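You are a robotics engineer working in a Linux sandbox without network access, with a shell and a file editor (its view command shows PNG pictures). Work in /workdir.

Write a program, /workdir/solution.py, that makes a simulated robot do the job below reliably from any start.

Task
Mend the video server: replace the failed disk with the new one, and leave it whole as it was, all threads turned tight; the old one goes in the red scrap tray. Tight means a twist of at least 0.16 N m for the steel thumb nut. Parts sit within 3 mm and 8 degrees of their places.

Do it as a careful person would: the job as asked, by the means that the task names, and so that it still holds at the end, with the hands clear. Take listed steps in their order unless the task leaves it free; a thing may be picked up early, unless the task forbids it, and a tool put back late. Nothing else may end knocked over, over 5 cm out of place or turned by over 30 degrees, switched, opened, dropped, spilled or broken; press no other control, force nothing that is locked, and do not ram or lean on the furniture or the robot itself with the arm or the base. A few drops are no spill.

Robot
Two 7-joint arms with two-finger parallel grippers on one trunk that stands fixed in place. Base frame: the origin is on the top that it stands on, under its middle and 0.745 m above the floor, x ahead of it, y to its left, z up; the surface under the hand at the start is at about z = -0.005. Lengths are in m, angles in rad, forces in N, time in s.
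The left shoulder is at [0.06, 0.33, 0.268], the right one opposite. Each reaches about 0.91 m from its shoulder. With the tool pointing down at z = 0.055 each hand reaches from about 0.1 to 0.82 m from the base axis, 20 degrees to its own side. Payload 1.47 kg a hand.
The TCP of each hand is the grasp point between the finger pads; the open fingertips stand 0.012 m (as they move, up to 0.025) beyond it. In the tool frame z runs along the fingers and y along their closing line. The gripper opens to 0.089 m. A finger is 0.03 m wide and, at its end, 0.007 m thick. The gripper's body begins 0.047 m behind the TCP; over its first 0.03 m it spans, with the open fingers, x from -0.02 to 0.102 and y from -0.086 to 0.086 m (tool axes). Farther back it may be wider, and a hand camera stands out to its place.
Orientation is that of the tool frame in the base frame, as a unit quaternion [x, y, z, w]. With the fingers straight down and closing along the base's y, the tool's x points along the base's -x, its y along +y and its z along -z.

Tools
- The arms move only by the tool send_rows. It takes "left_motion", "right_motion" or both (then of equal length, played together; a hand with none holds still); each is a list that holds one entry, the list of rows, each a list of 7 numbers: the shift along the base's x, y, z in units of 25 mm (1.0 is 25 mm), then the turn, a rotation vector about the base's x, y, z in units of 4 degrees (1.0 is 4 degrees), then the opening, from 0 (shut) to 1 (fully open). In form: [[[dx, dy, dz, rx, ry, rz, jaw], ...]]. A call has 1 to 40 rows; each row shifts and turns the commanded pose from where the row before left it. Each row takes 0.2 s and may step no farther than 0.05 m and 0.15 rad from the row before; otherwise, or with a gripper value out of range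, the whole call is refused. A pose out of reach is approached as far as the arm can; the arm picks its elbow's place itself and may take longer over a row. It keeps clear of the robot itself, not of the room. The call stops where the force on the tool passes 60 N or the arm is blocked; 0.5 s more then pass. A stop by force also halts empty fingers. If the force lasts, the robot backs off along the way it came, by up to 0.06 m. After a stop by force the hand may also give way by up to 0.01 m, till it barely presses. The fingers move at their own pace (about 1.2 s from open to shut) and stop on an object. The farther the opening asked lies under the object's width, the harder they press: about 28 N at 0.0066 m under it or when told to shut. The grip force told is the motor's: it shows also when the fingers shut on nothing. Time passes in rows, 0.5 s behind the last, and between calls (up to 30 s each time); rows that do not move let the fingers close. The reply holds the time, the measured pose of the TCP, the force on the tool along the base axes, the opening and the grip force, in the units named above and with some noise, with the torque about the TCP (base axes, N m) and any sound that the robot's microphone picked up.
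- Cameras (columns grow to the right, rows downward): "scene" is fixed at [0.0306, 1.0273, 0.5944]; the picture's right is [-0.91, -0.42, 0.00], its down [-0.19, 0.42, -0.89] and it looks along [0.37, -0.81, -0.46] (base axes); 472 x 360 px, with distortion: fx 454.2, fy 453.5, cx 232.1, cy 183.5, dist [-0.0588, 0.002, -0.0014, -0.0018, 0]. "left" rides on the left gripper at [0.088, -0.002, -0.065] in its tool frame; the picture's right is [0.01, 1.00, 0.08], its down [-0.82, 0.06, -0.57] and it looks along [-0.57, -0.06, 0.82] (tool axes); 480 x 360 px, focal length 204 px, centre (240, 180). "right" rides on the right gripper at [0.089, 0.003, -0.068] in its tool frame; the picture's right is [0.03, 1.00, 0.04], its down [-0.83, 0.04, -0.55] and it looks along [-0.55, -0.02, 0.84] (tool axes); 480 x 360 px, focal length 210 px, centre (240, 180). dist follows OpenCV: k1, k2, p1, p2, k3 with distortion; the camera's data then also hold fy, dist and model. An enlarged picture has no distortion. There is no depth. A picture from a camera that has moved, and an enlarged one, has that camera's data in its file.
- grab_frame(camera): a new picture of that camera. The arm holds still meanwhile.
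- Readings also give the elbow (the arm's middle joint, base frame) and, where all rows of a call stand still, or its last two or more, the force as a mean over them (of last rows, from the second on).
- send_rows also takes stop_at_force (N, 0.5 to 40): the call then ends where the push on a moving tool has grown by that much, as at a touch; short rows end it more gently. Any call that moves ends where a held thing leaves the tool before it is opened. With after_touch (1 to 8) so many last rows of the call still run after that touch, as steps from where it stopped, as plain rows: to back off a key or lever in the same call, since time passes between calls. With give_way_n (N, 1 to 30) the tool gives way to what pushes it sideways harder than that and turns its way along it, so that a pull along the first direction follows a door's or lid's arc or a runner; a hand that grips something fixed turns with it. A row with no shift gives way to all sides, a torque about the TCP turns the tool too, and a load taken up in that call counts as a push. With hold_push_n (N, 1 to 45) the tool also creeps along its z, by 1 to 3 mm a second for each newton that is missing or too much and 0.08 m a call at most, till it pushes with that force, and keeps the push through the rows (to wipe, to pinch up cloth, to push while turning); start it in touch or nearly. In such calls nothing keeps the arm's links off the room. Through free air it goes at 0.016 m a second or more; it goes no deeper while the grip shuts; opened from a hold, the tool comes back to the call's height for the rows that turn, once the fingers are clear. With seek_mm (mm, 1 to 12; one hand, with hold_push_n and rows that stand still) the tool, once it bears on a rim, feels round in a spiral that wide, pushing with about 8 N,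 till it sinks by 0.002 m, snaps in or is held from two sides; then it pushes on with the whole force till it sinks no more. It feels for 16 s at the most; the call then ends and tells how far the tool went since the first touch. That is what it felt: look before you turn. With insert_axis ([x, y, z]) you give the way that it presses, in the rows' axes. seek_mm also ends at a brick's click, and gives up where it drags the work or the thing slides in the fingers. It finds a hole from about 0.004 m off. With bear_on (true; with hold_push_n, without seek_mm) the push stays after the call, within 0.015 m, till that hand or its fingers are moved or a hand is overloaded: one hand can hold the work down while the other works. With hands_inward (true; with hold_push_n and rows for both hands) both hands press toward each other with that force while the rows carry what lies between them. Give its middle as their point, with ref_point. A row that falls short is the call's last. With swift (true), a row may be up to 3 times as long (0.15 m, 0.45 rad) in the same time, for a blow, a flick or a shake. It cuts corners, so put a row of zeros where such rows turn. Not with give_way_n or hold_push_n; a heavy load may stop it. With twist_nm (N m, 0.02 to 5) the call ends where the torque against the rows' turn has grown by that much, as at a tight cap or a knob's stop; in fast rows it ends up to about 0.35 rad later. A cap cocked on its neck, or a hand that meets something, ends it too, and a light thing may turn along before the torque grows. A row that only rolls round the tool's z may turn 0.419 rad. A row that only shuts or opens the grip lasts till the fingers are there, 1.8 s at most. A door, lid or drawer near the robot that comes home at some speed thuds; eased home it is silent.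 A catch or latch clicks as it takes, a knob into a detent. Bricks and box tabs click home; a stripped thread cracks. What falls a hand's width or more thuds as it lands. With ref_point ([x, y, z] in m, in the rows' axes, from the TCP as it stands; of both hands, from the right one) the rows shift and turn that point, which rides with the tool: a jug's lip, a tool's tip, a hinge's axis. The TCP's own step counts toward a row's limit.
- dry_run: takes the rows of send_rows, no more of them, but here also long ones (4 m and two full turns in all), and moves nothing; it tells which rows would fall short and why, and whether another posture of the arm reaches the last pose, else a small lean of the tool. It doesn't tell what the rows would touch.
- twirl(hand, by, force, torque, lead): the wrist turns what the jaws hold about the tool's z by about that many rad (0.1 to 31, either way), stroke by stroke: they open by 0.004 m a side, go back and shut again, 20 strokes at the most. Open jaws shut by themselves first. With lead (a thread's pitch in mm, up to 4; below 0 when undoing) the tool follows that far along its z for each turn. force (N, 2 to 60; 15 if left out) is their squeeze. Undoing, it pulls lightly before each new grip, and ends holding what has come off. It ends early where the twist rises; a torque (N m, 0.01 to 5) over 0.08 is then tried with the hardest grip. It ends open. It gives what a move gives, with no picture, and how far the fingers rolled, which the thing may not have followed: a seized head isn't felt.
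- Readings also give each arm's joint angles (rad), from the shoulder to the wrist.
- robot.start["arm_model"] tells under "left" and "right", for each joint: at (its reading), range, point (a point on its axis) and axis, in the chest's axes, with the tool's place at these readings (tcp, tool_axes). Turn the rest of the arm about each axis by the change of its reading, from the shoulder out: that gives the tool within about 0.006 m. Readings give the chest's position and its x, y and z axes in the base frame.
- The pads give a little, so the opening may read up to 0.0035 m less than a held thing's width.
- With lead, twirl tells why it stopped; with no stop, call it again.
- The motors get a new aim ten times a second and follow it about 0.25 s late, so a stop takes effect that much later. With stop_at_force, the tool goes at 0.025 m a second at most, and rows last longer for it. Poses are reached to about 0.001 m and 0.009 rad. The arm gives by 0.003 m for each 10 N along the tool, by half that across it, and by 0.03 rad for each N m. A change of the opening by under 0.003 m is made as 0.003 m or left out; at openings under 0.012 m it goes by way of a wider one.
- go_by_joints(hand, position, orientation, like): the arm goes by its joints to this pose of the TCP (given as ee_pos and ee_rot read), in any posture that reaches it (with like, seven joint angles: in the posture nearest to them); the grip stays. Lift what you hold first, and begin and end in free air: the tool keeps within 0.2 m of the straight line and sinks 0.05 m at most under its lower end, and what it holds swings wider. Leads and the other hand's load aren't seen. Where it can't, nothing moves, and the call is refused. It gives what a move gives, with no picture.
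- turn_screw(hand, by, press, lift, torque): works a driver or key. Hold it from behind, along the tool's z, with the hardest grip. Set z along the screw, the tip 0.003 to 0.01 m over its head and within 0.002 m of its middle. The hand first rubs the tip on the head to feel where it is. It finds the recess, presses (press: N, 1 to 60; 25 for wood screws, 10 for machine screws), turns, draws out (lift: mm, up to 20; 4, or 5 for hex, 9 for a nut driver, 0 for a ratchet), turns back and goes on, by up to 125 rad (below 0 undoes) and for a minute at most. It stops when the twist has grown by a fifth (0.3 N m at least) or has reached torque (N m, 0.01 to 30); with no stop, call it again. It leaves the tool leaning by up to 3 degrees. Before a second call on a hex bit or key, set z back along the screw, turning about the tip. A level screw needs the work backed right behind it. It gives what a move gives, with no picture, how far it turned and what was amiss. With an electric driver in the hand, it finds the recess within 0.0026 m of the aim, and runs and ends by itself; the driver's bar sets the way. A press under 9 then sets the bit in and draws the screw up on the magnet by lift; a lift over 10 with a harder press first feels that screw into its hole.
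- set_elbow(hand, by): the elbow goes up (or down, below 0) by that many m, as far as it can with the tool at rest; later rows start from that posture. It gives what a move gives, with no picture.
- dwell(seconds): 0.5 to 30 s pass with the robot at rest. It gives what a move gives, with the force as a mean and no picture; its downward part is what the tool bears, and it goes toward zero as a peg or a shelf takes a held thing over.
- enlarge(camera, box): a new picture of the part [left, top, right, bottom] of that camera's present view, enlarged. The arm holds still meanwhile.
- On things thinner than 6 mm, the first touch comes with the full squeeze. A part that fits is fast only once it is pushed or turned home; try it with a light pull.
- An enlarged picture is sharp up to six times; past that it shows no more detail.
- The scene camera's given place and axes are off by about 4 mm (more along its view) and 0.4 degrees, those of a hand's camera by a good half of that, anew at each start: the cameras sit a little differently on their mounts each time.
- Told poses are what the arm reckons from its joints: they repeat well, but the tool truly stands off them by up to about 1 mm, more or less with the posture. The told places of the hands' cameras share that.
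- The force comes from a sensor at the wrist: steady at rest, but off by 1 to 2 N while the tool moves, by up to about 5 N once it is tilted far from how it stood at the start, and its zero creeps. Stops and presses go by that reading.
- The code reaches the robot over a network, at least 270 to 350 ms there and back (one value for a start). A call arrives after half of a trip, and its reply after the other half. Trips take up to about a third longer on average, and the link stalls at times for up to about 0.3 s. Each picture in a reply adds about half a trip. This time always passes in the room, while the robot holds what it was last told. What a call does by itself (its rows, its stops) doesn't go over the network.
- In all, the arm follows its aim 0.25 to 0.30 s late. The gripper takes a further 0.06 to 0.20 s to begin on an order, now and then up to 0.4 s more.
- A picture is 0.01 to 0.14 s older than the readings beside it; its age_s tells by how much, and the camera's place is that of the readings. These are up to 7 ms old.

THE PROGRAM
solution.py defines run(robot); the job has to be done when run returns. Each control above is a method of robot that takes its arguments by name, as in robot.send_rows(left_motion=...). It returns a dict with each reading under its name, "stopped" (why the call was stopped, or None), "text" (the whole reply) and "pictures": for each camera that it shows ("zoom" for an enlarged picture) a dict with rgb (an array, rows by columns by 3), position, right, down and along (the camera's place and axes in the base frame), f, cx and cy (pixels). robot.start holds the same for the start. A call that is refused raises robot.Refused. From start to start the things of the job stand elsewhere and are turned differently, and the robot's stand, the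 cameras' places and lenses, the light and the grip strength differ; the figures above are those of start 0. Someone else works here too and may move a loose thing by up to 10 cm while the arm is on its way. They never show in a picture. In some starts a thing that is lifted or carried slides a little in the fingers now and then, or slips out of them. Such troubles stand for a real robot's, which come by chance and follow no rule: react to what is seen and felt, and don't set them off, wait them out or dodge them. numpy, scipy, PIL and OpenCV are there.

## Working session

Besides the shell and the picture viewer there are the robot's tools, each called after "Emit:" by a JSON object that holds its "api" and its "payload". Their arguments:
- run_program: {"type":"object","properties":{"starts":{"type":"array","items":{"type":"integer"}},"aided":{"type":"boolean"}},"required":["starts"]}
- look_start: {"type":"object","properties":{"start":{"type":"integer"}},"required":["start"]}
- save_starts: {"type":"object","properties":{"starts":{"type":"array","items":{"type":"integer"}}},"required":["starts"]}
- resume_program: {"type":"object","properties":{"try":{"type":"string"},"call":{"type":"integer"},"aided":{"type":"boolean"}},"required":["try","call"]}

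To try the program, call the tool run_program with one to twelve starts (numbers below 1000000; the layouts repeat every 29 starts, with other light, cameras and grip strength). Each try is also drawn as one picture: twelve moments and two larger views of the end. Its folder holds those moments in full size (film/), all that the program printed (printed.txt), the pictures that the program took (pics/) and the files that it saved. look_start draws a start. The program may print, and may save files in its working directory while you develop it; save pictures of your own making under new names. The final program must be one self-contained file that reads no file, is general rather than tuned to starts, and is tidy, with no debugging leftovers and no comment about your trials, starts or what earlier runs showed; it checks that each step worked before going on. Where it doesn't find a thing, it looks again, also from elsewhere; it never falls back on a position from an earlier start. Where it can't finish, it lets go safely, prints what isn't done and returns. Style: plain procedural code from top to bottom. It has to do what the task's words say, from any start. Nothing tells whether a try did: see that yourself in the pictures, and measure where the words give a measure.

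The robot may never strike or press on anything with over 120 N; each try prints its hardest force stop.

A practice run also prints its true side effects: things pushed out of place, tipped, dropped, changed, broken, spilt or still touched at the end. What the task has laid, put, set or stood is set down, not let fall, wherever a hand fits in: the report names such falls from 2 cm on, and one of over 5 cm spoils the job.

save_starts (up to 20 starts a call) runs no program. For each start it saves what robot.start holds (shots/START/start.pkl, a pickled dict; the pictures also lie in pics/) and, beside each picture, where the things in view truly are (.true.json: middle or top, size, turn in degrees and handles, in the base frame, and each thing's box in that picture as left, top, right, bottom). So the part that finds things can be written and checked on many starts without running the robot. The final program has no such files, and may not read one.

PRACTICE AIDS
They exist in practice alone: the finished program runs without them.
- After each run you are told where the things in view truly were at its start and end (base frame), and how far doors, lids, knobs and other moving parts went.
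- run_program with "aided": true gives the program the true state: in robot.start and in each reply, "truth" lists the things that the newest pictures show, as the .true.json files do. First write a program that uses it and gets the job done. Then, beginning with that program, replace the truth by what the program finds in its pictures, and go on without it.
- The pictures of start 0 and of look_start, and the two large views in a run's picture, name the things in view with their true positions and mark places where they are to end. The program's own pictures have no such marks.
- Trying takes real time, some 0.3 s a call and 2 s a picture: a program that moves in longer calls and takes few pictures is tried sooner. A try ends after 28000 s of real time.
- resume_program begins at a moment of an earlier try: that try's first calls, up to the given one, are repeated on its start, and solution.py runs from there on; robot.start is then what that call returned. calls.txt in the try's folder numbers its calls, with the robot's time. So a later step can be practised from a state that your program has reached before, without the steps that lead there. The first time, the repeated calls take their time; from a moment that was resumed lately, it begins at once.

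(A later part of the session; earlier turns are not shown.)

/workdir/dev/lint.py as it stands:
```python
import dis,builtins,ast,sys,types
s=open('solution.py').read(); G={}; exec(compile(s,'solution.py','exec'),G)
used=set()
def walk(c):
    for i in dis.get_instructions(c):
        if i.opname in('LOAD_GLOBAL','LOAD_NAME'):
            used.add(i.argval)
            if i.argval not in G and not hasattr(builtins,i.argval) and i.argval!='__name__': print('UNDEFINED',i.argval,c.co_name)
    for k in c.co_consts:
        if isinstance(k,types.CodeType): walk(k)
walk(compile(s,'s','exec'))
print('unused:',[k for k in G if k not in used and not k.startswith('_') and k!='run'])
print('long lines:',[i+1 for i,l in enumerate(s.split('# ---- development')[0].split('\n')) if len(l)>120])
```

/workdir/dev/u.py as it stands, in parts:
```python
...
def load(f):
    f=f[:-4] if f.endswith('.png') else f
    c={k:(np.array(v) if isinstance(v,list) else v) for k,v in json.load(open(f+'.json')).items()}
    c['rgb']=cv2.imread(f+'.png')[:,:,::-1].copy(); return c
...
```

```bash
cd /workdir && cat src/f_task.py; cat dev/build.sh dev/tail.py dev/l.sh; ls runs dev
```

```text
# ---------------------------------------------------------------- nuts

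def grasp_nut_on_stud(arm, scene, side, wrist):
    """Gives the height of the nut's foot over the lid."""
    scene.server = find(arm, LID, scene.server, yaw_for(arm, scene.server[0], wrist))
    top = point_of(scene.server, 0, side * STUD_Y, NUT_HIGH + THREAD / 2)
    yaw = yaw_for(arm, top, wrist)
    top = solve([line_of_sight(arm, top, yaw, ahead, 0.012) for ahead in (0.06, 0)], 0.001)
    grasp(arm, "nut", top + NUT_GRIP * UP, yaw, 2 * NUT_RADIUS, 0.036)
    return top[2] - NUT_HIGH - LID_LEVEL


def stroke(arm, way, **options):
    """Take a new grip on the nut and turn it through the wrist's range: way 1 undoes it, -1 does it up."""
    back = yaw_for(arm, arm.position, -way * SWING) - arm.aim[3]
    steps = []
    if abs(back) > 10:
        count = int(abs(back) / 23) + 1
        steps = [step(0.034), step(0.034, sideways_ease(arm))] + [step(0.034, yaw=back / count)] * count + [step(0)]
    part = way * 2 * SWING / 11
    play(arm, steps + [step(0, part * PITCH / 360 * UP, part)] * 11, **options)


def strokes_for(travel_along_stud):
    return travel_along_stud / PITCH * 360 / (2 * SWING)


def nut_rest(lid, side):
    """The top of a nut that is laid by on the lid."""
    return point_of(lid, side * 0.032, side * 0.06, NUT_HIGH)


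def take_nut_off(arm, scene, side):
    needed = int(strokes_for(THREAD - grasp_nut_on_stud(arm, scene, side, -SWING)))
    for count in range(needed + 6):
        stroke(arm, 1)
        if count >= needed and lifts_free(arm, 0.012, 4.0):
            break
    else:
        raise Trouble("the nut does not come off")
    rest = nut_rest(scene.server, side) + NUT_GRIP * UP
    move(arm, at_level(rest, arm.aim[2]), speed=0.08)
    set_down(arm, rest[2])


def set_nut_on(arm, scene, side):
    scene.server = find(arm, LID, scene.server, yaw_for(arm, scene.server[0], SWING))
    stud = point_of(scene.server, 0, side * STUD_Y, STUD_HIGH)
    yaw = yaw_for(arm, stud, SWING)
    rest = nut_rest(scene.server, side)
    travel(arm, at_level(rest, CLEAR), yaw, 0.05)
    nut = must_sight(arm, NUT, (rest, np.eye(3)), reach=0.02)[0]
    grasp(arm, "nut", nut + NUT_GRIP * UP, yaw, 2 * NUT_RADIUS, 0.036)
    in_hand = must_sight(arm, NUT, (nut, np.eye(3)), reach=0.006)[0] - arm.position
    travel(arm, at_level(stud, CLEAR), yaw, speed=0.08)
    stud = must_sight(arm, STUD, (stud, np.eye(3)), reach=0.006)[0]
    held = must_sight(arm, NUT, (arm.position + in_hand, np.eye(3)), reach=0.006)
    if apart(held[0], arm.position + in_hand) > 0.001:
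        raise Trouble("the nut has slid in the fingers")
    bring(arm, held, (stud + (NUT_HIGH + 0.004) * UP, np.eye(3)))
    if not any(land(arm, LID_LEVEL + THREAD + NUT_HIGH - in_hand[2], 0.002, force) for force in (3.0, 5.0)):
        raise Trouble("the nut did not go onto its stud")
    let_go(arm)


def screw_nut_tight(arm, scene, side):
    gap = grasp_nut_on_stud(arm, scene, side, SWING)
    for _ in range(int(strokes_for(min(gap, THREAD)) - 0.5)):
        stroke(arm, -1, twist_nm=TIGHT)
        if arm.stopped:
            break
    arm.holds = None
    for _ in range(4):
        read(arm, arm.robot.twirl(hand=arm.name, by=15.0, force=25.0, torque=TIGHT, lead=1000 * PITCH))
        arm.aim[:4], arm.jaw = arm.place[:4], arm.width
        if "rose to the torque" in arm.text:
            break
    else:
        raise Trouble("the nut does not get tight")
    set_jaw(arm, 0.04)
    rise(arm, CLEAR)
    if feel_level(arm, LID_LEVEL + NUT_HIGH, THREAD) > LID_LEVEL + NUT_HIGH + 0.001:
        raise Trouble("the nut is tight but does not sit on the lid")


# ---------------------------------------------------------------- lid

def grasp_lid(arm, lid):
    grasp(arm, "lid", point_of(lid, 0, -0.01, LID_GRIP), angles_of(lid[1])[0] + 90, HANDLE_SIZE[0], 0.036)
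    if not lifts_free(arm, 0.015, 10.0):
        raise Trouble("the lid is stuck")


def take_lid_off(arm, scene):
    scene.server = find(arm, LID, scene.server, angles_of(scene.server[1])[0] + 90)
    grasp_lid(arm, scene.server)
    rest = np.array([max(scene.server[0][0], 0.335), scene.server[0][1] + 0.28, LID_SIZE[2]])
    scene.lid = rest, scene.server[1]
    spot = point_of(scene.lid, 0, -0.01, LID_GRIP)
    travel(arm, at_level(spot, CLEAR), arm.aim[3], speed=0.12)
    set_down(arm, spot[2])


def put_lid_on(arm, scene):
    scene.server = find(arm, OPEN_SERVER, scene.server, angles_of(scene.server[1])[0] + 90)
    yaw = angles_of(scene.server[1])[0] + 90
    studs = []
    for side in (-1, 1):
        stud = point_of(scene.server, 0, side * STUD_Y, STUD_HIGH)
        travel(arm, at_level(stud, CLEAR), yaw, 0.06)
        studs.append(must_sight(arm, STUD, (stud, np.eye(3)), reach=0.008)[0])
    scene.server = at_level(np.mean(studs, axis=0), LID_LEVEL), turned(heading(studs[1] - studs[0]) - 90)
    scene.lid = find(arm, LID, scene.lid, angles_of(scene.lid[1])[0] + 180)
    grasp_lid(arm, scene.lid)
    travel(arm, at_level(point_of(scene.server, 0, -0.01), CLEAR), yaw, speed=0.12)
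    held = must_sight(arm, LID, (at_level(scene.server[0], CLEAR - LID_GRIP), scene.server[1]), freedoms=FREE)
    bring(arm, held, (scene.server[0] + 0.02 * UP, scene.server[1]))
    if not land(arm, arm.aim[2] - 0.02, 0.004, force=7.0):
        raise Trouble("the lid did not go over the studs")
    let_go(arm)


# ---------------------------------------------------------------- disks

def bay_pose(server, y):
    return point_of(server, 0, y, -DISK_SUNK), server[1]


def grip_way(arm, *poses):
    """Which of the two ways round, 0 or 180, leaves the wrist most room at all of these poses."""
    return min((0, 180), key=lambda way: max(abs(wrist_angle(arm, spot, angles_of(turn)[0] + way))
                                             for spot, turn in poses))


def feel_tab(arm, disk, yaw):
    travel(arm, at_level(disk[0], CLEAR - 0.025), yaw)
    return feel_level(arm, disk[0][2] + TAB_SIZE[2], 0.008)


def scrap_failed_disk(arm, scene):
    scene.tray = find_tray(arm, point_of(scene.server, y=-0.32))
    scene.server = find(arm, OPEN_SERVER, scene.server, angles_of(scene.server[1])[0])
    cam = picture(arm, bay_pose(scene.server, 0)[0], 0.07)
    warmth, scene.bay = max((tab_warmth(cam, bay_pose(scene.server, y)), y) for y in BAY_Y)
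    if warmth < 0.15:
        raise Trouble("no disk is marked as failed")
    disk = bay_pose(scene.server, scene.bay)
    way = grip_way(arm, disk, scene.tray)
    yaw = angles_of(disk[1])[0] + way
    scene.tab_level = feel_tab(arm, disk, yaw)
    grasp(arm, "failed disk", disk[0] + DISK_GRIP * UP, yaw, TAB_SIZE[1], 0.021)
    if not strain(arm, 1, 50.0, "pop"):
        raise Trouble("the failed disk is stuck")
    rise(arm, HIGH, speed=0.1)
    travel(arm, at_level(scene.tray[0], HIGH), angles_of(scene.tray[1])[0] + way, speed=0.15)
    set_down(arm, TRAY_FLOOR + DISK_SIZE[2] + DISK_GRIP)


def fit_new_disk(arm, scene):
    spare = find_spare(arm, scene.server)
    spot = at_level(spare[0], CLEAR)
    travel(arm, spot, easy_yaw(arm, spot, 270 + wrap(angles_of(spare[1])[0], 180)), JAW_OPEN)
    spare = must_sight(arm, DISK, (at_level(spare[0], SPARE_LEVEL), spare[1]), swing=180)
    bay = bay_pose(scene.server, scene.bay)
    way = grip_way(arm, spare, bay)
    grasp(arm, "new disk", spare[0] + DISK_GRIP * UP, angles_of(spare[1])[0] + way, TAB_SIZE[1], 0.03)
    rise(arm, HIGH, speed=0.1)
    travel(arm, at_level(bay[0], HIGH), angles_of(bay[1])[0] + way, speed=0.15)
    others = [y for y in BAY_Y if abs(y - scene.bay) > 0.05]
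    rest = make_part("server", partial(open_server_edges, bays=others), 0.125, 360, 0.4)
    scene.server = must_sight(arm, rest, scene.server)
    bay = bay_pose(scene.server, scene.bay)
    held = must_sight(arm, HELD_DISK, (arm.position - DISK_GRIP * UP, bay[1]), reach=0.006, swing=0, freedoms=FREE)
    bring(arm, held, (bay[0] + (DISK_SIZE[2] + 0.03) * UP, bay[1]))
    if not land(arm, arm.aim[2] - DISK_SIZE[2] - 0.03, 0.009, force=12.0):
        raise Trouble("the new disk did not go into its bay")
    strain(arm, -1, 48.0, "snap")
    let_go(arm)
    rise(arm, CLEAR - 0.025)
    if feel_tab(arm, bay, arm.aim[3]) > scene.tab_level + 0.0006:
        raise Trouble("the new disk is not home")


# ---------------------------------------------------------------- the job

def duck(arm):
    move(arm, at_level(arm.position, min(arm.position[2], 0.365)))


def run(robot):
    left, right = make_arm(robot, LEFT), make_arm(robot, RIGHT)
    scene = SimpleNamespace(server=(np.array([0.35, 0.08, LID_LEVEL]), np.eye(3)))
    steps = [
        ("making room", duck, left),
        ("making room", park, left),
        ("making room", duck, right),
        ("gauging the right hand", calibrate, right, scene),
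        ("parking the right hand", park, right),
        ("gauging the left hand", calibrate, left, scene),
        ("taking off the left nut", take_nut_off, left, scene, 1),
        ("taking off the right nut", take_nut_off, left, scene, -1),
        ("taking off the lid", take_lid_off, left, scene),
        ("parking the left hand", park, left),
        ("scrapping the failed disk", scrap_failed_disk, right, scene),
        ("fitting the new disk", fit_new_disk, right, scene),
        ("parking the right hand", park, right),
        ("putting on the lid", put_lid_on, left, scene),
        ("setting on the right nut", set_nut_on, left, scene, -1),
        ("tightening the right nut", screw_nut_tight, left, scene, -1),
        ("setting on the left nut", set_nut_on, left, scene, 1),
        ("tightening the left nut", screw_nut_tight, left, scene, 1),
        ("clearing the hands", park, left),
    ]
    for index, (name, action, *things) in enumerate(steps):
        try:
            action(*things)
        except Trouble as trouble:
            print(f"{name}: {trouble}")
            robot.dwell(seconds=2.0)
            picture(things[0])
            robot.grab_frame(camera="scene")
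            return
    print("done")
#!/bin/sh
cd /workdir
if [ "$1" = final ]; then cat src/*.py > solution.py; else cat src/*.py dev/tail.py $1 > solution.py; fi
python3 -c "import ast;ast.parse(open('solution.py').read())" && wc -l solution.py
python3 dev/lint.py; python3 dev/mock.py


# ---- development logging
import sys as _sys, time as _time, traceback as _tb
_LOG = open("log.txt", "w"); _ST = {"t": 0, "n": 0, "truth": []}
def _log(*a):
    print(f"{_ST['n']:3d} {_ST['t']:4.0f}", *a, file=_LOG, flush=True)
def _mm(v): return "(" + ",".join(f"{1000*x:.1f}" for x in v) + ")"
def _f1(v, n=1): return "(" + ",".join(f"{x:.{n}f}" for x in v) + ")"
def _chain():
    f = _sys._getframe(2); out = []
    while f and f.f_code.co_name != "run":
        n = f.f_code.co_name
        if not n.startswith(("_", "<")) and n not in ("play",): out.append(n)
        f = f.f_back
    return out
class _Spy:
    def __init__(s, r): s._r = r
    def __getattr__(s, k):
        v = getattr(s._r, k)
        if k in ("start", "Refused") or not callable(v): return v
        def _call(**kw):
            r = v(**kw); _ST["n"] += 1
            if "time_s" in r: _ST["t"] = r["time_s"]
            if r.get("truth") and k in ("grab_frame", "enlarge"):
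                _ST["truth"] = r["truth"]
                for t in r["truth"]:
                    if "centre" in t and t["name"] in ("video server", "server lid", "new disk", "failed disk", "steel thumb nut"):
                        _log("  TRUTH", t["name"], t["centre"], t.get("yaw"), t.get("tilt"))
            return r
        return _call
_read = read
def read(arm, reply):
    _read(arm, reply)
    ex = [l[:90] for l in reply["text"].split("\n") if not l.startswith(("chest", "right_", "left_", "time", "stops so")) and "joints allow" not in l]
    ex = ["STOP" + e.split("row")[1][:3] if "changed by as much" in e else e for e in ex]
    _log("M", arm.name[0], "<".join(_chain()[:2]), _mm(arm.position), _f1(arm.place[3:]), "F" + _f1(arm.force), f"T{arm.twist:.2f} w{1000*arm.width:.1f}", "|".join(ex) if _ST["n"] else "")
_match = match
def match(cam, model, centre, *a, **k):
    t = _time.process_time(); found = _match(cam, model, centre, *a, **k)
    p = found[0][0]
    _log("V", getattr(model, "__name__", "partial"), _mm(p[0]), "d" + _mm(p[0] - centre), _f1(angles_of(p[1])), _f1([f[1] for f in found], 2), f"{_time.process_time()-t:.1f}s")
    return found
def _spy(name):
    fn = globals()[name]
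    def _wrapped(*a, **k):
        out = fn(*a, **k)
        if name == "calibrate": _log("R calibrate", a[0].name, _mm(a[0].camera_fix), f"board {1000*a[0].board:.1f}")
        elif isinstance(out, tuple) and len(out) == 2 and getattr(out[1], "shape", 0) == (3, 3): _log("R", name, _mm(out[0]), _f1(angles_of(out[1])))
        elif isinstance(out, float): _log("R", name, f"{out:.4f}")
        else: _log("R", name, out)
        return out
    globals()[name] = _wrapped
for _n in ("calibrate", "feel_level", "tray_in", "tab_warmth"): _spy(_n)
def _init(self, *a):
    Exception.__init__(self, *a); _log("X TROUBLE", *a)
Trouble.__init__ = _init
_run = run
def run(robot):
    try:
        _run(_Spy(robot))
    except Exception:
        _log("X CRASH", _tb.format_exc()); print("CRASH", _tb.format_exc()[-100:])
#!/bin/sh
# l.sh start from to [pattern]
d=$1; case $d in runs*) ;; *) d=$(ls -d runs/*_start$1 | tail -1);; esac
awk -v a=$2 -v b=$3 '$1>=a && $1<=b' $d/log.txt | grep -E "${4:- (M|V|R|X) }" | sed 's/ M / /; s/_edges//; s/ (0.0,0.0,0.0)//; s/ [0-9.]*s$//; s/^ *//; s/  */ /g' | cut -c1-${5:-140}
dev:
aided1.py
base.py
build.sh
f.sh
l.sh
lint.py
m.py
mock.py
ov.py
ov_left0.png
ov_left1.png
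ov_left2.png
ov_right0.png
ov_right1.png
ov_right2.png
ov_scene0.png
ov_scene1.png
ov_scene2.png
s.png
sheet.py
shelf.py
t1.py
tail.py
u.py
v.py
x1.py
x2.py
xs.py

runs:
002_start1
004_start0
005_start0
006_start0
007_start0
008_start0
009_start0
010_start0
011_start0
012_start1
012_start2
012_start3
014_start4
014_start5
014_start6
014_start7
015_start6
016_start6
017_start0
017_start10
017_start11
017_start12
017_start13
017_start14
017_start15
017_start4
017_start5
017_start7
017_start8
017_start9
018_start0
018_start11
018_start7
019_start10
019_start12
019_start13
019_start14
019_start15
019_start16
019_start17
019_start18
019_start4
019_start5
019_start8
019_start9
```

```bash
cd /workdir && cat dev/v.py dev/mock.py dev/lint.py dev/x2.py dev/sheet.py; ls runs/019_start8 runs/019_start8/film; cat runs/019_start8/printed.txt | tail -20
```

```text
# v.py run n1 n2 ... : draw logged fits on pictures
import sys; sys.path.insert(0,'dev')
from u import *
G=src()
def state(run):
    """per call number: camera fix, board, arm turn"""
    fix={'l':np.zeros(3),'r':np.zeros(3)}; board={'l':0.005,'r':0.005}; last=None; out={}
    for l in open(run+'/log.txt'):
        w=l.split()
        if len(w)<4 or not w[0].isdigit(): continue
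        n=int(w[0]); v=[np.array(eval(x)) for x in re.findall(r'\([-0-9.,]+\)',l)]
        if w[2]=='M': last=(w[3],v[0]/1000,G['turned'](*v[1]))
        if w[2]=='R' and w[3]=='calibrate': fix[w[4][0]]=v[0]/1000; board[w[4][0]]=float(w[-1])/1000
        if last:
            o=out.setdefault(n,dict(arm=last,fix=fix[last[0]].copy(),board=board[last[0]],fits=[],truth=[]))
            if w[2]=='V': o['fits'].append((w[3],(v[0]/1000,G['turned'](*v[2])),v[3],v[1]/1000))
            if w[2]=='TRUTH': o['truth'].append(l.split('TRUTH ')[1].strip())
    return out
def pic_of(run):
    ns=[int(l.split()[0]) for l in open(run+'/calls.txt') if l.split()[3:4] in (['grab_frame'],['enlarge'])]
    fs=sorted((f for f in glob.glob(run+'/pics/*.png') if '/000_' not in f),key=lambda f:int(f.split('/')[-1].split('_')[0]))
    return dict(zip(ns,fs))
def cam_of(run,n,st=None):
    o=(st or state(run))[n]; c=load(pic_of(run)[n])
    c['position']=c['position']+o['arm'][2]@o['fix']-np.array([0,0,o['board']]); return c,o
def rundir(s): return s if s.startswith('runs') else sorted(glob.glob(f'runs/*_start{s}'))[-1]
if __name__=='__main__':
    ims=[]
    for a in sys.argv[1:]:
        s,ns=a.split(':'); run=rundir(s); st=state(run)
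        for n in map(int,ns.split(',')):
            c,o=cam_of(run,n,st)
            ims.append(draw(G,c,[(G[m if m.endswith('edges') else 'open_server_edges'],p) for m,p,_,_ in o['fits'][-1:]],label=f'{s}:{n}',size=(480,360)))
    sheet(ims,min(3,len(ims)))
# kinematic smoke test: exercises all code paths with faked contacts and sightings; argv[1] = chance of a faked fault
import sys,os,pickle,random,io,contextlib,numpy as np,traceback
from scipy.spatial.transform import Rotation as R
src=open('/workdir/solution.py').read(); start=pickle.load(open('/workdir/shots/1/start.pkl','rb'))
os.makedirs('/tmp/mock',exist_ok=True); os.chdir('/tmp/mock')
def frames():
    f=sys._getframe(1); out={}
    while f: out.setdefault(f.f_code.co_name,f.f_locals); f=f.f_back
    return out
class Robot:
    class Refused(Exception): pass
    def __init__(s,p):
        s.start=start; s.t=0; s.n=0; s.bad=lambda k=1:random.random()<p*k
        s.a={h:dict(p=np.array(start[h+'_ee_pos']),R=R.from_quat(start[h+'_ee_rot']),w=0.089,held=0) for h in('left','right')}
    def reply(s,stopped=None,text=''):
        r=dict(stopped=stopped,text=text,time_s=s.t); s.n+=1; assert s.n<6000,'endless'
        for h,a in s.a.items():
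            sg=1 if h=='left' else -1; x=a['R'].apply([-1,0,0])
            rel=(np.arctan2(x[1],x[0])-np.arctan2(a['p'][1]-sg*0.33,a['p'][0]-0.06))%(2*np.pi)-np.pi
            r.update({h+'_ee_pos':a['p'].tolist(),h+'_ee_rot':a['R'].as_quat().tolist(),h+'_wrist_force':[0,0,0],h+'_ft_torque':[0,0,a.get('T',0)],h+'_grip_width':a['w'],h+'_grip_force':0,h+'_joint angles':[0]*6+[sg*rel],h+'_elbow':[0,0,0.5]})
        return r
    def send_rows(s,left_motion=None,right_motion=None,**k):
        a=s.a['left' if left_motion else 'right']; rows=(left_motion or right_motion)[0]; F=frames(); z0=a['p'][2]
        assert 1<=len(rows)<=40 and all(type(x) is float for r in rows for x in r)
        for r in np.array(rows):
            v=np.radians(r[3:6]*4); roll=np.linalg.norm(np.cross(v,a['R'].apply([0,0,1])))<0.005
            assert np.linalg.norm(r[:3])<=2.0001 and np.linalg.norm(v)<=(0.419 if roll else 0.15) and 0<=r[6]<=1,r
            a['p']=a['p']+r[:3]*0.025; a['R']=R.from_rotvec(v)*a['R']
        s.t+=0.2*len(rows)+0.9
        if 'grasp' in F and r[6]==0: a['held']=0 if s.bad() else F['grasp']['width']
        elif r[6]*0.089>a['held'] or s.bad(0.1): a['held']=0
        a['w']=max(r[6]*0.089,a['held']); a['T']=0.3 if 'tighten' in F and abs(np.array(rows)[:,5]).sum()>0 and random.random()<0.5 else 0
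        if 'land' in F and 'stop_at_force' in k and a['p'][2]<F['land']['level']+F['land']['arm'].board:
            a['p'][2]=F['land']['level']+F['land']['arm'].board+0.0015+(0.02 if s.bad() else 0); return s.reply('force')
        if 'stop_at_force' in k and s.bad(): return s.reply('force')
        if 'twist_nm' in k and random.random()<0.3: return s.reply('twist')
        return s.reply(None,'heard: pop snap' if 'strain' in F and not s.bad() else '')
    def twirl(s,hand,**k): s.a[hand].update(w=0.032,held=0); return s.reply(None,'' if s.bad() else 'rose to the torque')
    def dwell(s,seconds): return s.reply()
    def go_by_joints(s,hand,position,orientation,like=None):
        if s.bad(): raise s.Refused('no')
        s.a[hand].update(p=np.array(position),R=R.from_quat(orientation)); return s.reply()
    def cam(s,h):
        c=dict(start['pictures'][h])
        if h=='scene': return c
        a=s.a[h]; d=a['R']*R.from_quat(start[h+'_ee_rot']).inv()
        c['position']=a['p']+d.apply(c['position']-start[h+'_ee_pos'])
        for k in('right','down','along'): c[k]=d.apply(c[k])
        return c
    def grab_frame(s,camera): return dict(pictures={camera:s.cam(camera)},stopped=None,text='')
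    def enlarge(s,camera,box):
        assert 0<=box[0]<box[2]<=480 and 0<=box[1]<box[3]<=360,box
        return dict(pictures={'zoom':s.cam(camera)},stopped=None,text='')
seen=set()
def once(p,seed):
    random.seed(seed); G={}; exec(compile(src,'solution.py','exec'),G); rob=Robot(p); real=dict(G)
    def match(cam,model,centre,reach,step,turns,freedoms,*a,**k):
        key=getattr(model,'__name__','p'),len(freedoms)
        if key not in seen: seen.add(key); real['match'](cam,model,centre,min(reach,3*step),step,turns[:2],freedoms,*a,**k)
        return [((np.array(centre),turns[len(turns)//2]),0.1 if rob.bad() else 0.9)]
    def tab_warmth(cam,disk):
        real['tab_warmth'](cam,disk); F=frames()
        return -0.5 if any('new' in k or 'spare' in k for k in F) else 0.5
    def tray_in(cam,centre,*a,**k):
        real['tray_in'](cam,centre,*a,**k); return None if rob.bad() else (G['at_level'](centre,0.004),np.eye(3))
    G.update(match=match,tab_warmth=tab_warmth,tray_in=tray_in)
    o=io.StringIO()
    with contextlib.redirect_stdout(o):
        try: G['run'](rob)
        except Exception: print('CRASH',traceback.format_exc())
    if 'CRASH' in o.getvalue():
        print('seed',seed,open('log.txt').read()[-900:] if '_LOG' in G else o.getvalue()[-900:]); sys.exit(1)
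    return f"{rob.n} calls {rob.t:.0f}s: "+o.getvalue().strip().split('\n')[-1][:100]
print('mock:',once(0,0))
n=int(sys.argv[1]) if len(sys.argv)>1 else 6
for i in range(n): once(0.03*(1+i%4),i)
print('mock faults ok')
import dis,builtins,ast,sys,types
s=open('solution.py').read(); G={}; exec(compile(s,'solution.py','exec'),G)
used=set()
def walk(c):
    for i in dis.get_instructions(c):
        if i.opname in('LOAD_GLOBAL','LOAD_NAME'):
            used.add(i.argval)
            if i.argval not in G and not hasattr(builtins,i.argval) and i.argval!='__name__': print('UNDEFINED',i.argval,c.co_name)
    for k in c.co_consts:
        if isinstance(k,types.CodeType): walk(k)
walk(compile(s,'s','exec'))
print('unused:',[k for k in G if k not in used and not k.startswith('_') and k!='run'])
print('long lines:',[i+1 for i,l in enumerate(s.split('# ---- development')[0].split('\n')) if len(l)>120])

_snt=screw_nut_tight
def screw_nut_tight(arm,scene,side):
    _snt(arm,scene,side)
    grasp_nut_on_stud(arm,scene,side,0)
    T=[]
    for i in range(10):
        play(arm,[step(0,yaw=-side*0.7)]); T.append((round(float(arm.place[3]-arm.taken_at[3]),1),arm.twist))
        if abs(arm.twist)>0.45: break
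    _log("R probe",side,T)
    let_go(arm); rise(arm,CLEAR); picture(arm)
import sys,glob,cv2,numpy as np,os
# sheet.py out cols rot files...
out,cols,rot=sys.argv[1],int(sys.argv[2]),int(sys.argv[3]); fs=sys.argv[4:]
ims=[]
for f in fs:
    im=cv2.imread(f)
    if im.shape[:2]!=(360,480): im=cv2.resize(im,(480,360),interpolation=cv2.INTER_AREA)
    if rot: im=im[::-1,::-1].copy()
    cv2.putText(im,'/'.join(f.split('/')[1:]).replace('pics/','')[:-4],(5,18),0,0.55,(0,255,255),1); ims.append(im)
while len(ims)%cols: ims.append(np.zeros((360,480,3),np.uint8))
cv2.imwrite(out,np.vstack([np.hstack(ims[i:i+cols]) for i in range(0,len(ims),cols)]))
runs/019_start8:
calls.txt
film
film.png
log.txt
pics
printed.txt
solution.py

runs/019_start8/film:
00_0s.png
01_31s.png
02_56s.png
03_76s.png
04_109s.png
05_138s.png
06_179s.png
07_229s.png
08_289s.png
09_346s.png
10_448s.png
11_506s.png
setting on the right nut: the nut is not to be seen where it should be
```

```bash
cd /workdir && sh dev/l.sh 8 84 102 "" 170; echo; sh dev/l.sh 12 172 186 "" 170
```

```text
84 244 l stroke<take_nut_off (375.0,31.4,220.8) (261.8,-0.1,-0.2) F(0.3,-0.8,0.0) T-0.02 w23.0 
85 251 l stroke<take_nut_off (375.0,31.8,222.0) (261.9,-0.1,-0.2) F(0.2,-0.5,0.3) T0.01 w24.2 
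86 258 l stroke<take_nut_off (374.6,31.8,222.5) (262.0,-0.0,-0.2) F(0.4,-0.3,0.1) T0.00 w24.2 
87 266 l stroke<take_nut_off (374.5,32.0,223.7) (261.9,-0.1,-0.1) F(0.2,-0.5,0.0) T0.00 w23.0 
88 268 l lifts_free<take_nut_off (374.7,32.0,235.5) (261.9,-0.1,-0.1) F(0.1,-0.2,-0.3) T-0.01 w23.0 
89 269 l move<take_nut_off (346.7,68.6,234.6) (261.9,-0.1,-0.1) F(0.2,-0.3,-0.2) T0.00 w23.0 
90 273 l lower<land (347.2,68.7,216.4) (261.9,-0.1,-0.1) F(-0.2,-0.4,0.4) T0.00 w23.0 STOP 15
91 274 l land<set_down (347.4,68.6,216.4) (261.9,-0.1,-0.1) F(0.1,-0.2,2.4) T0.00 w23.0 
92 276 l set_jaw<let_go (347.0,68.6,214.9) (261.9,-0.1,-0.1) F(0.2,-0.2,0.1) T0.00 w33.5 
93 277 l move<rise (346.4,68.7,255.2) (262.0,-0.2,0.0) F(0.3,-0.4,0.2) T0.00 w33.5 
94 282 l move<travel (381.8,94.8,287.7) (84.9,-0.1,0.1) F(0.2,-0.5,0.0) T0.00 w88.9 
95 282 V lid (384.2,125.0,188.0) d(0.3,-0.3,0.0) (-5.6,0.0,0.0) (0.66,0.66,0.47,0.43)
96 285 l move<travel (383.2,115.4,242.4) (84.6,-0.3,-0.2) F(0.5,-0.5,0.1) T0.00 w35.9 
97 287 l lower<grasp (383.3,115.4,215.5) (84.6,-0.3,-0.2) F(0.3,-0.1,0.1) T0.00 w35.9 
98 289 l set_jaw<grasp (383.8,115.4,215.0) (84.3,-0.1,-0.2) F(3.6,-0.4,0.0) T-0.34 w14.0 heard: thud
99 292 l lifts_free<grasp_lid (383.6,115.0,230.2) (84.9,-0.2,0.0) F(0.3,-0.3,-2.7) T0.00 w14.0 
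100 293 l move<rise (382.9,115.2,255.2) (84.8,-0.1,-0.1) F(0.4,-0.2,-2.7) T0.00 w14.0 
101 296 l move<travel (383.3,395.3,254.7) (84.8,0.0,0.0) F(0.1,-0.4,-2.6) T0.01 w14.0 
102 309 l lower<land (383.2,395.1,29.8) (84.8,0.0,0.0) F(0.1,-0.2,-2.5) T0.00 w14.0 STOP 26

172 473 l set_jaw<grasp (337.9,410.6,30.2) (100.1,0.4,-0.2) F(0.1,0.1,-0.1) T0.05 w14.0 
173 476 l lifts_free<grasp_lid (337.6,409.9,45.8) (100.1,0.5,-0.3) F(0.2,0.5,-3.7) T0.00 w14.0 
174 478 l move<rise (337.1,410.4,255.5) (100.1,0.5,-0.3) F(0.3,0.3,-3.5) T0.00 w14.0 
175 481 l move<travel (336.6,129.9,254.6) (100.1,0.3,-0.2) F(0.7,0.3,-3.1) T0.01 w14.0 
176 481 V lid (334.7,140.0,226.4) d(0.1,-0.8,-0.6) (9.9,-0.1,0.1) (0.64,0.38,0.37,0.30)
177 484 l move<bring (337.0,130.8,237.7) (100.5,0.4,-0.2) F(0.6,0.2,-3.2) T0.01 w14.0 
178 485 l move<bring (336.6,130.6,235.4) (100.5,0.4,-0.2) F(0.4,0.1,-3.3) T0.02 w14.0 
179 488 l lower<land (337.1,130.6,215.6) (100.5,0.4,-0.2) F(0.6,0.2,-2.5) T-0.02 w14.0 STOP 11
180 490 l land<put_lid_on (337.3,130.5,215.6) (100.5,0.5,-0.3) F(0.7,0.4,-0.4) T0.04 w14.0 
181 492 l set_jaw<let_go (337.4,130.5,213.7) (100.5,0.7,-0.2) F(0.8,0.2,1.7) T0.00 w23.8 heard: thud
182 493 l move<rise (336.8,131.2,254.2) (100.5,0.7,-0.3) F(0.4,0.4,0.0) T0.01 w23.8 
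183 499 l move<travel (335.2,170.7,287.7) (270.2,0.2,0.0) F(0.6,0.0,-0.4) T0.01 w88.9 
184 499 V lid (335.1,140.7,188.0) d(0.5,-0.0,0.0) (10.2,0.0,0.0) (0.64,0.64,0.53,0.39)
185 501 l move<travel (314.3,75.4,254.1) (260.9,0.4,-0.3) F(0.7,0.2,-0.1) T0.01 w49.5 
186 501 V nut_top (334.4,59.4,204.0) d(20.2,-16.6,0.0) (0.08,0.07,0.07,0.06)
186 501 X TROUBLE the nut is not to be seen where it should be
```

```bash
cd /workdir && python3 dev/v.py 8:95 12:176,184 && sh dev/l.sh 8 60 140 "TRUTH steel" 170 | head -30; sh dev/l.sh 12 90 190 "TRUTH (steel|server lid)" 170 | tail -16
```

```text
70 186 TRUTH steel thumb nut [0.421, 0.182, 0.205] -6.0 0
70 186 TRUTH steel thumb nut [0.375, 0.031, 0.205] -96.0 0
72 188 TRUTH steel thumb nut [0.421, 0.182, 0.205] -6.0 0
72 188 TRUTH steel thumb nut [0.375, 0.031, 0.205] -96.0 0
74 190 TRUTH steel thumb nut [0.421, 0.182, 0.205] -6.0 0
74 190 TRUTH steel thumb nut [0.375, 0.031, 0.205] -96.0 0
95 282 TRUTH steel thumb nut [0.422, 0.182, 0.205] -6.0 0
95 282 TRUTH steel thumb nut [0.347, 0.068, 0.205] -114.0 0
108 327 TRUTH steel thumb nut [0.427, 0.46, 0.02] -18.0 0
108 327 TRUTH steel thumb nut [0.195, -0.025, 0.011] 174.0 90
110 332 TRUTH steel thumb nut [0.427, 0.46, 0.02] -18.0 0
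110 332 TRUTH steel thumb nut [0.195, -0.025, 0.011] 174.0 90
111 332 TRUTH steel thumb nut [0.427, 0.46, 0.02] -18.0 0
111 332 TRUTH steel thumb nut [0.195, -0.025, 0.011] 174.0 90
131 384 TRUTH steel thumb nut [0.427, 0.46, 0.02] -18.0 0
131 384 TRUTH steel thumb nut [0.195, -0.025, 0.011] 174.0 90
133 388 TRUTH steel thumb nut [0.427, 0.46, 0.02] -18.0 0
133 388 TRUTH steel thumb nut [0.195, -0.025, 0.011] 174.0 90
140 406 TRUTH steel thumb nut [0.427, 0.46, 0.02] -18.0 0
140 406 TRUTH steel thumb nut [0.195, -0.025, 0.011] 174.0 90
167 460 TRUTH steel thumb nut [0.315, 0.355, 0.02] 12.0 0
176 481 TRUTH server lid [0.335, 0.14, 0.245] -80.0 0
176 481 TRUTH steel thumb nut [0.357, 0.205, 0.244] -98.0 0
176 481 TRUTH steel thumb nut [0.315, 0.075, 0.244] 12.0 0
184 499 TRUTH server lid [0.336, 0.141, 0.206] -80.0 0
184 499 TRUTH steel thumb nut [0.362, 0.197, 0.205] -127.0 0
184 499 TRUTH steel thumb nut [0.068, -0.007, 0.007] -134.0 0
186 501 TRUTH server lid [0.336, 0.141, 0.206] -80.0 0
186 501 TRUTH steel thumb nut [0.362, 0.197, 0.205] -127.0 0
186 501 TRUTH steel thumb nut [0.068, -0.007, 0.007] -134.0 0
188 504 TRUTH server lid [0.336, 0.141, 0.206] -80.0 0
188 504 TRUTH steel thumb nut [0.362, 0.197, 0.205] -127.0 0
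188 504 TRUTH steel thumb nut [0.068, -0.007, 0.007] -134.0 0
189 504 TRUTH server lid [0.336, 0.141, 0.206] -80.0 0
189 504 TRUTH steel thumb nut [0.362, 0.197, 0.205] -127.0 0
189 504 TRUTH steel thumb nut [0.068, -0.007, 0.007] -134.0 0
```

View /workdir/dev/s.png

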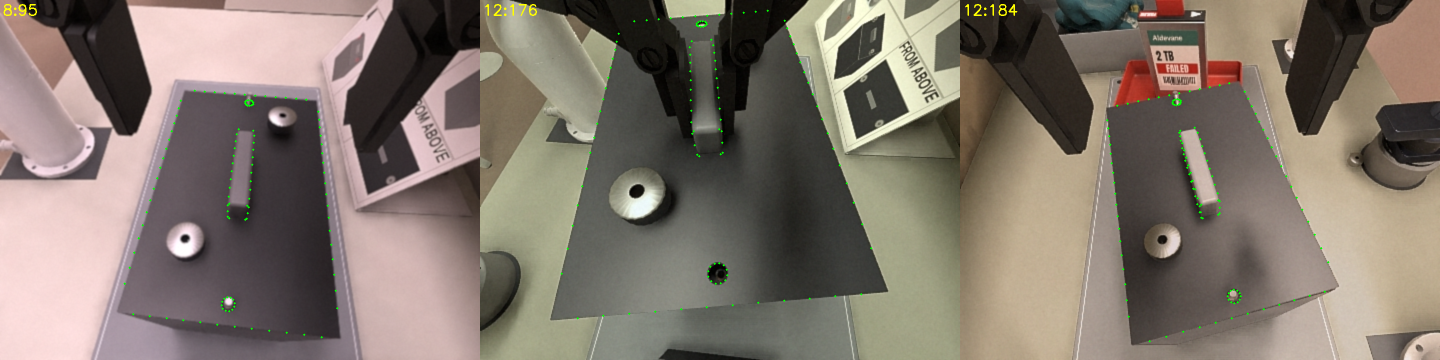

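```bash
cd /workdir && python3 - <<'E'
import json,glob,numpy as np
for s in range(29):
    fs=glob.glob(f'shots/{s}/pics/*.true.json')
    if not fs: continue
    T={}
    for f in fs:
        d=json.load(open(f)); d=d if isinstance(d,list) else d.get('things',d)
        for t in d: T.setdefault(t['name'],t)
    if s==0: 
        for k,t in T.items(): print(k,{a:b for a,b in t.items() if a not in('name','box')})
    print(s,' '.join(f"{k[:6]}({(t.get('centre') or t.get('top') or t.get('middle'))[0]:.2f},{(t.get('centre') or t.get('top') or t.get('middle'))[1]:.2f})" for k,t in sorted(T.items()) if any(w in k for w in('video','board','mat','leaf'))))
E
```

```text
server lid {'centre': [0.355, 0.097, 0.202], 'size': [0.212, 0.135, 0.024], 'yaw': -73.0, 'tilt': 0, 'foot_top_z': [0.19, 0.214]}
new disk {'centre': [0.359, -0.093, 0.089], 'size': [0.026, 0.104, 0.169], 'yaw': -85.0, 'tilt': 0, 'foot_top_z': [0.005, 0.174]}
steel thumb nut {'centre': [0.328, 0.187, 0.201], 'size': [0.024, 0.024, 0.016], 'yaw': -73.0, 'tilt': 0, 'foot_top_z': [0.193, 0.209]}
red scrap tray {'top': [0.373, -0.237, 0.009], 'size': [0.136, 0.206], 'yaw': 96.0}
video server {'centre': [0.355, 0.097, 0.104], 'size': [0.212, 0.135, 0.199], 'yaw': -73.0, 'tilt': 0, 'foot_top_z': [0.005, 0.204]}
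grey kitting board {'centre': [0.34, 0.096, 0.02], 'size': [0.84, 0.33, 0.05], 'yaw': -84.0, 'tilt': 0, 'foot_top_z': [-0.005, 0.045]}
0 grey k(0.34,0.10) video (0.35,0.10)
1 grey k(0.37,0.13) video (0.38,0.14)
2 grey k(0.32,0.09) video (0.33,0.11)
3 green (0.52,0.06) grey k(0.34,0.05) video (0.34,0.08)
4 grey k(0.34,0.16) server(0.60,0.48) video (0.35,0.15)
5 green (0.56,0.16) grey k(0.38,0.15) video (0.39,0.12)
6 video (0.36,0.06)
7 green (0.51,-0.01) grey k(0.32,-0.00) server(0.63,0.33) video (0.33,-0.01)
8 grey k(0.38,0.11) video (0.39,0.12)
9 grey k(0.34,0.08) video (0.35,0.08)
10 green (0.55,0.13) grey k(0.36,0.12) video (0.37,0.12)
11 video (0.40,0.12)
12 grey k(0.35,0.13) video (0.34,0.14)
13 video (0.34,0.09)
14 green (0.53,0.11) grey k(0.35,0.09) video (0.33,0.09)
15 grey k(0.35,0.08) video (0.35,0.07)
16 green (0.56,0.14) grey k(0.37,0.12) video (0.37,0.14)
17 green (0.48,0.07) grey k(0.29,0.07) server(0.58,0.38) video (0.29,0.07)
18 green (0.48,0.19) grey k(0.30,0.18) video (0.30,0.17)
19 grey k(0.34,0.13) video (0.34,0.13)
20 green (0.49,0.14) grey k(0.31,0.14) server(0.58,0.52) video (0.33,0.13)
21 green (0.48,0.10) grey k(0.29,0.10) video (0.29,0.10)
22 grey k(0.37,0.10) video (0.37,0.10)
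23 green (0.53,0.04) grey k(0.34,0.05) video (0.34,0.05)
24 green (0.52,0.12) grey k(0.33,0.12) server(0.62,0.42) video (0.34,0.12)
25 green (0.55,0.08) grey k(0.36,0.09) video (0.37,0.07)
26 grey k(0.36,0.10) video (0.38,0.09)
27 grey k(0.34,0.06) video (0.35,0.07)
28 grey k(0.34,0.11) video (0.33,0.10)
```

```bash
cd /workdir && for d in runs/018_start7 runs/019_start9 runs/019_start10 runs/019_start14; do echo $d; grep -E " (M|X) " $d/log.txt | grep -B4 -m1 "X TROUBLE" | cut -c1-150; done; grep -l "left the tool" runs/*/printed.txt runs/*/log.txt 2>/dev/null
```

```text
runs/018_start7
100  295 M l set_jaw<grasp (325.1,-24.2,216.7) (83.5,-0.1,-0.1) F(0.3,0.1,-0.2) T-0.07 w14.1 
101  298 M l lifts_free<grasp_lid (325.1,-24.1,231.5) (83.8,-0.1,0.3) F(0.5,0.0,-2.5) T0.00 w14.1 
102  299 M l move<rise (324.9,-23.9,255.7) (83.7,0.0,0.2) F(0.5,-0.1,-2.1) T-0.01 w14.1 
103  300 M l move<travel (327.4,74.3,255.7) (83.7,0.3,-0.0) F(0.3,0.1,-0.1) T0.00 w0.0 stopped in row 5 (left hand): the held thing left the tool; the
103  300 X TROUBLE the lid slipped out of the fingers
runs/019_start9
 96  278 M l lower<grasp (357.7,70.4,216.2) (101.3,-0.0,0.5) F(0.2,0.0,-0.2) T0.01 w36.3 
 97  279 M l set_jaw<grasp (357.7,70.4,216.1) (101.3,-0.0,0.5) F(-0.5,-0.3,-0.1) T0.01 w13.9 
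 98  282 M l lifts_free<grasp_lid (357.1,70.7,230.3) (101.3,-0.0,0.5) F(0.2,0.2,-3.3) T0.01 w13.9 
 99  283 M l move<rise (357.8,70.5,255.8) (101.3,-0.1,0.4) F(0.1,0.0,-0.1) T0.00 w0.0 stopped in row 1 (left hand): the held thing left the tool; the 
 99  283 X TROUBLE the lid slipped out of the fingers
runs/019_start10
121  356 M r strain<scrap_failed_disk (371.3,102.9,186.6) (188.3,0.1,0.1) F(0.9,3.1,-15.5) T-0.02 w12.0 
122  357 M r strain<scrap_failed_disk (371.3,102.9,186.6) (188.3,0.1,0.1) F(1.8,5.9,-21.3) T-0.01 w12.0 
123  358 M r strain<scrap_failed_disk (372.2,104.9,200.2) (188.4,0.1,0.4) F(0.2,-1.9,-4.6) T0.09 w12.0 heard: pop
124  360 M r move<rise (371.4,105.7,292.3) (188.4,0.2,-0.1) F(0.5,-0.1,-0.3) T0.01 w0.0 stopped in row 5 (right hand): the held thing left the tool; t
124  360 X TROUBLE the failed disk slipped out of the fingers
runs/019_start14
184  492 M l move<travel (288.8,36.3,242.6) (252.6,-0.5,0.2) F(0.3,0.1,-0.3) T0.00 w36.0 
185  494 M l lower<grasp (288.7,36.3,216.8) (252.5,-0.5,0.2) F(0.1,-0.1,-0.4) T0.00 w36.0 
186  496 M l set_jaw<grasp (288.8,36.3,217.0) (252.6,-0.5,0.2) F(0.3,0.0,-0.2) T0.00 w23.6 
188  498 M l move<rise (288.3,36.0,254.8) (252.6,-0.5,0.2) F(0.3,0.3,-0.3) T0.00 w0.0 stopped in row 2 (left hand): the held thing left the tool; the 
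188  498 X TROUBLE the nut slipped out of the fingers
runs/010_start0/printed.txt
runs/018_start7/log.txt
runs/019_start10/log.txt
runs/019_start14/log.txt
runs/019_start9/log.txt
```

```bash
cd /workdir && python3 - <<'E'
import json,glob,numpy as np
# things on the left of the server, relative to it; and the board's pose relative to the server
for s in range(29):
    T={}
    for f in glob.glob(f'shots/{s}/pics/*.true.json'):
        d=json.load(open(f)); d=d if isinstance(d,list) else d.get('things',d)
        for t in d: T.setdefault(t['name'],t)
    c=lambda t:np.array(t.get('centre') or t.get('top') or t.get('middle'))
    S=T['video server']; B=T.get('grey kitting board')
    o=[f"{k[:14]}({(c(t)-c(S))[0]:.2f},{(c(t)-c(S))[1]:.2f}|{max(t['size'][:2]):.2f})" for k,t in T.items() if (c(t)-c(S))[1]>0.15 and c(t)[2]<0.3 and (c(t)-c(S))[0]<0.3]
    print(s,f"syaw{S['yaw']%180-90:.0f}", f"board({(c(B)-c(S))[0]:.3f},{(c(B)-c(S))[1]:.3f}) yaw{B['yaw']%180-90:.0f}" if B else '',*o)
E
python3 dev/sheet.py dev/s.png 3 0 runs/019_start18/film/07*.png runs/019_start4/film/07*.png runs/019_start17/film/07*.png
```

```text
0 syaw17 board(-0.015,-0.001) yaw6
1 syaw-8 board(-0.010,-0.002) yaw-5
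2 syaw4 board(-0.005,-0.028) yaw0
3 syaw7 board(0.002,-0.029) yaw3
4 syaw12 board(-0.010,0.013) yaw4 server leaflet(0.26,0.33|0.42)
5 syaw-4 board(-0.015,0.022) yaw4
6 syaw-6 
7 syaw-7 board(-0.003,0.012) yaw-3
8 syaw-6 board(-0.002,-0.017) yaw-5
9 syaw11 board(-0.010,0.000) yaw6
10 syaw8 board(-0.004,0.003) yaw3
11 syaw-12 
12 syaw10 board(0.017,-0.011) yaw1
13 syaw5 
14 syaw-9 board(0.017,0.002) yaw5
15 syaw1 board(-0.007,0.006) yaw-5
16 syaw9 board(0.002,-0.022) yaw6
17 syaw1 board(0.000,0.000) yaw1 server leaflet(0.28,0.32|0.42)
18 syaw5 board(0.003,0.013) yaw4
19 syaw7 board(-0.006,-0.008) yaw1
20 syaw2 board(-0.017,0.001) yaw2 server leaflet(0.25,0.38|0.42)
21 syaw1 board(0.000,0.000) yaw1
22 syaw3 board(0.000,0.000) yaw3
23 syaw-4 board(0.000,0.000) yaw-4
24 syaw3 board(-0.008,-0.004) yaw-1 server leaflet(0.28,0.29|0.42)
25 syaw-4 board(-0.003,0.020) yaw-5
26 syaw-4 board(-0.016,0.008) yaw-5
27 syaw-12 board(-0.010,-0.003) yaw-4
28 syaw8 board(0.014,0.015) yaw4
```

View /workdir/dev/s.png

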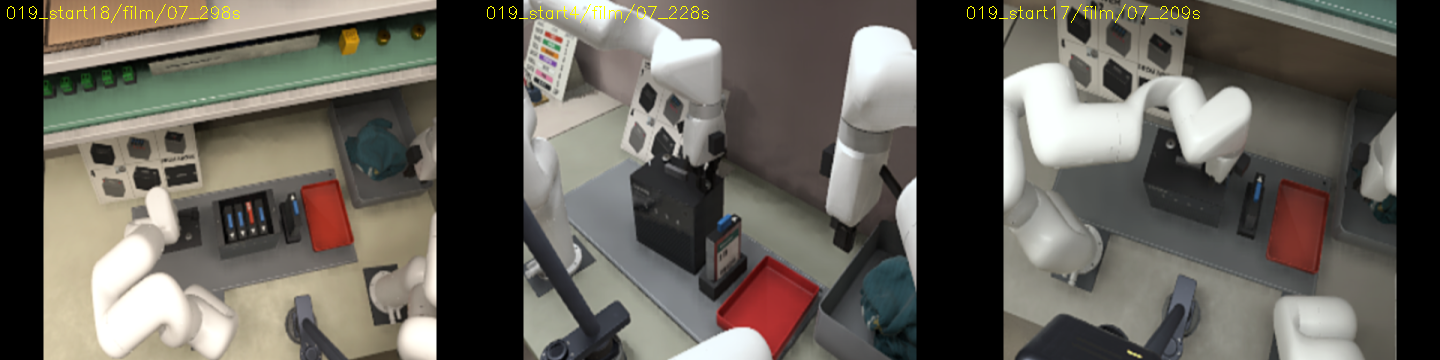

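```bash
cd /workdir && for s in 4 15 16 17; do echo "== $s"; grep -E " (V nut_top|V stud|X) ?" runs/019_start$s/log.txt | tail -5 | sed 's/_edges//; s/ (0.0,0.0,0.0)//' | cut -c1-110; done
```

```text
== 4
185  491 V nut_top (327.3,80.7,204.0) d(-0.1,-0.6,0.0) (0.84,0.27,0.22,0.18) 0.0s
189  498 V nut_top (327.6,79.5,204.0) d(0.3,-1.1,0.0) (0.57,0.57,0.57,0.16) 0.0s
192  501 V stud (365.7,53.3,199.0) d(0.2,-0.9,0.0) (0.79,0.79,0.39,0.33) 0.0s
193  501 V nut_top (365.8,53.6,242.1) d(-0.2,0.7,0.0) (0.43,0.42,0.42,0.23) 0.0s
193  501 X TROUBLE the nut is not to be seen where it should be
== 15
186  493 V nut_top (324.9,13.0,204.0) d(1.3,-1.2,0.0) (0.83,0.27,0.20,0.16) 0.0s
190  499 V nut_top (324.9,12.5,204.0) d(0.1,-0.5,0.0) (0.55,0.55,0.55,0.55) 0.0s
193  503 V stud (355.5,-21.0,199.0) d(-0.6,-1.8,0.0) (0.70,0.40,0.36,0.26) 0.0s
194  503 V nut_top (355.6,-19.1,241.8) d(-0.4,-0.2,0.0) (0.46,0.46,0.46,0.19) 0.0s
194  503 X TROUBLE the nut is not to be seen where it should be
== 16
254  660 V nut_top (397.4,205.3,204.0) d(1.0,-1.1,0.0) (0.81,0.81,0.81,0.24) 0.0s
258  666 V nut_top (397.6,205.1,204.0) d(0.2,-0.2,0.0) (0.62,0.62,0.62,0.62) 0.0s
261  670 V stud (359.5,234.5,199.0) d(-0.2,-0.8,0.0) (0.80,0.80,0.45,0.28) 0.0s
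262  670 V nut_top (360.4,233.8,241.8) d(0.7,-0.8,0.0) (0.62,0.62,0.62,0.62) 0.0s
262  670 X TROUBLE the nut has slid in the fingers
== 17
184  475 V nut_top (263.3,6.4,204.0) d(-0.7,0.6,0.0) (0.80,0.80,0.20,0.17) 0.1s
188  481 V nut_top (263.0,6.1,204.0) d(-0.2,-0.3,0.0) (0.65,0.65,0.65,0.14) 0.0s
191  484 V stud (295.7,-28.3,199.0) d(-1.1,-0.9,0.0) (0.81,0.81,0.38,0.29) 0.0s
192  484 V nut_top (296.4,-27.2,242.6) d(0.3,1.3,0.0) (0.50,0.50,0.50,0.50) 0.0s
192  484 X TROUBLE the nut has slid in the fingers
```

```bash
cd /workdir && python3 dev/v.py 4:189,193,192 17:188,192,191; sh dev/l.sh 17 185 192 " M "; sh dev/l.sh 16 255 262 " M "
```

```text
185 477 l move<travel (263.8,6.5,243.2) (248.5,-0.2,0.1) F(0.2,0.2,0.5) T-0.01 w35.5 
186 479 l lower<grasp (263.7,6.8,217.1) (248.5,-0.2,0.1) F(0.2,0.3,0.4) T0.00 w35.5 
187 481 l set_jaw<grasp (263.8,6.7,217.4) (248.5,-0.2,0.1) F(0.3,0.3,0.7) T0.00 w24.0 
189 482 l move<rise (263.5,7.0,255.1) (248.5,-0.2,0.1) F(0.4,0.2,0.2) T-0.01 w24.0 
190 484 l move<travel (296.9,-27.9,256.0) (248.5,-0.2,0.1) F(0.0,0.3,0.3) T0.00 w24.0 
255 662 l move<travel (397.2,205.2,243.2) (287.4,-0.6,0.2) F(-0.4,-0.7,0.2) T-0.02 w35.9 
256 665 l lower<grasp (397.8,205.2,216.3) (287.4,-0.6,0.2) F(-0.2,-0.6,0.0) T-0.01 w35.9 
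257 666 l set_jaw<grasp (397.9,205.3,216.5) (287.4,-0.6,0.2) F(-0.2,-0.5,0.2) T0.00 w24.1 
259 668 l move<rise (397.1,205.5,255.4) (287.4,-0.6,0.2) F(-0.6,-0.5,-0.2) T-0.03 w24.1 
260 670 l move<travel (360.0,234.8,254.3) (287.4,-0.6,0.2) F(-0.4,-0.4,-0.2) T-0.01 w24.1 
```

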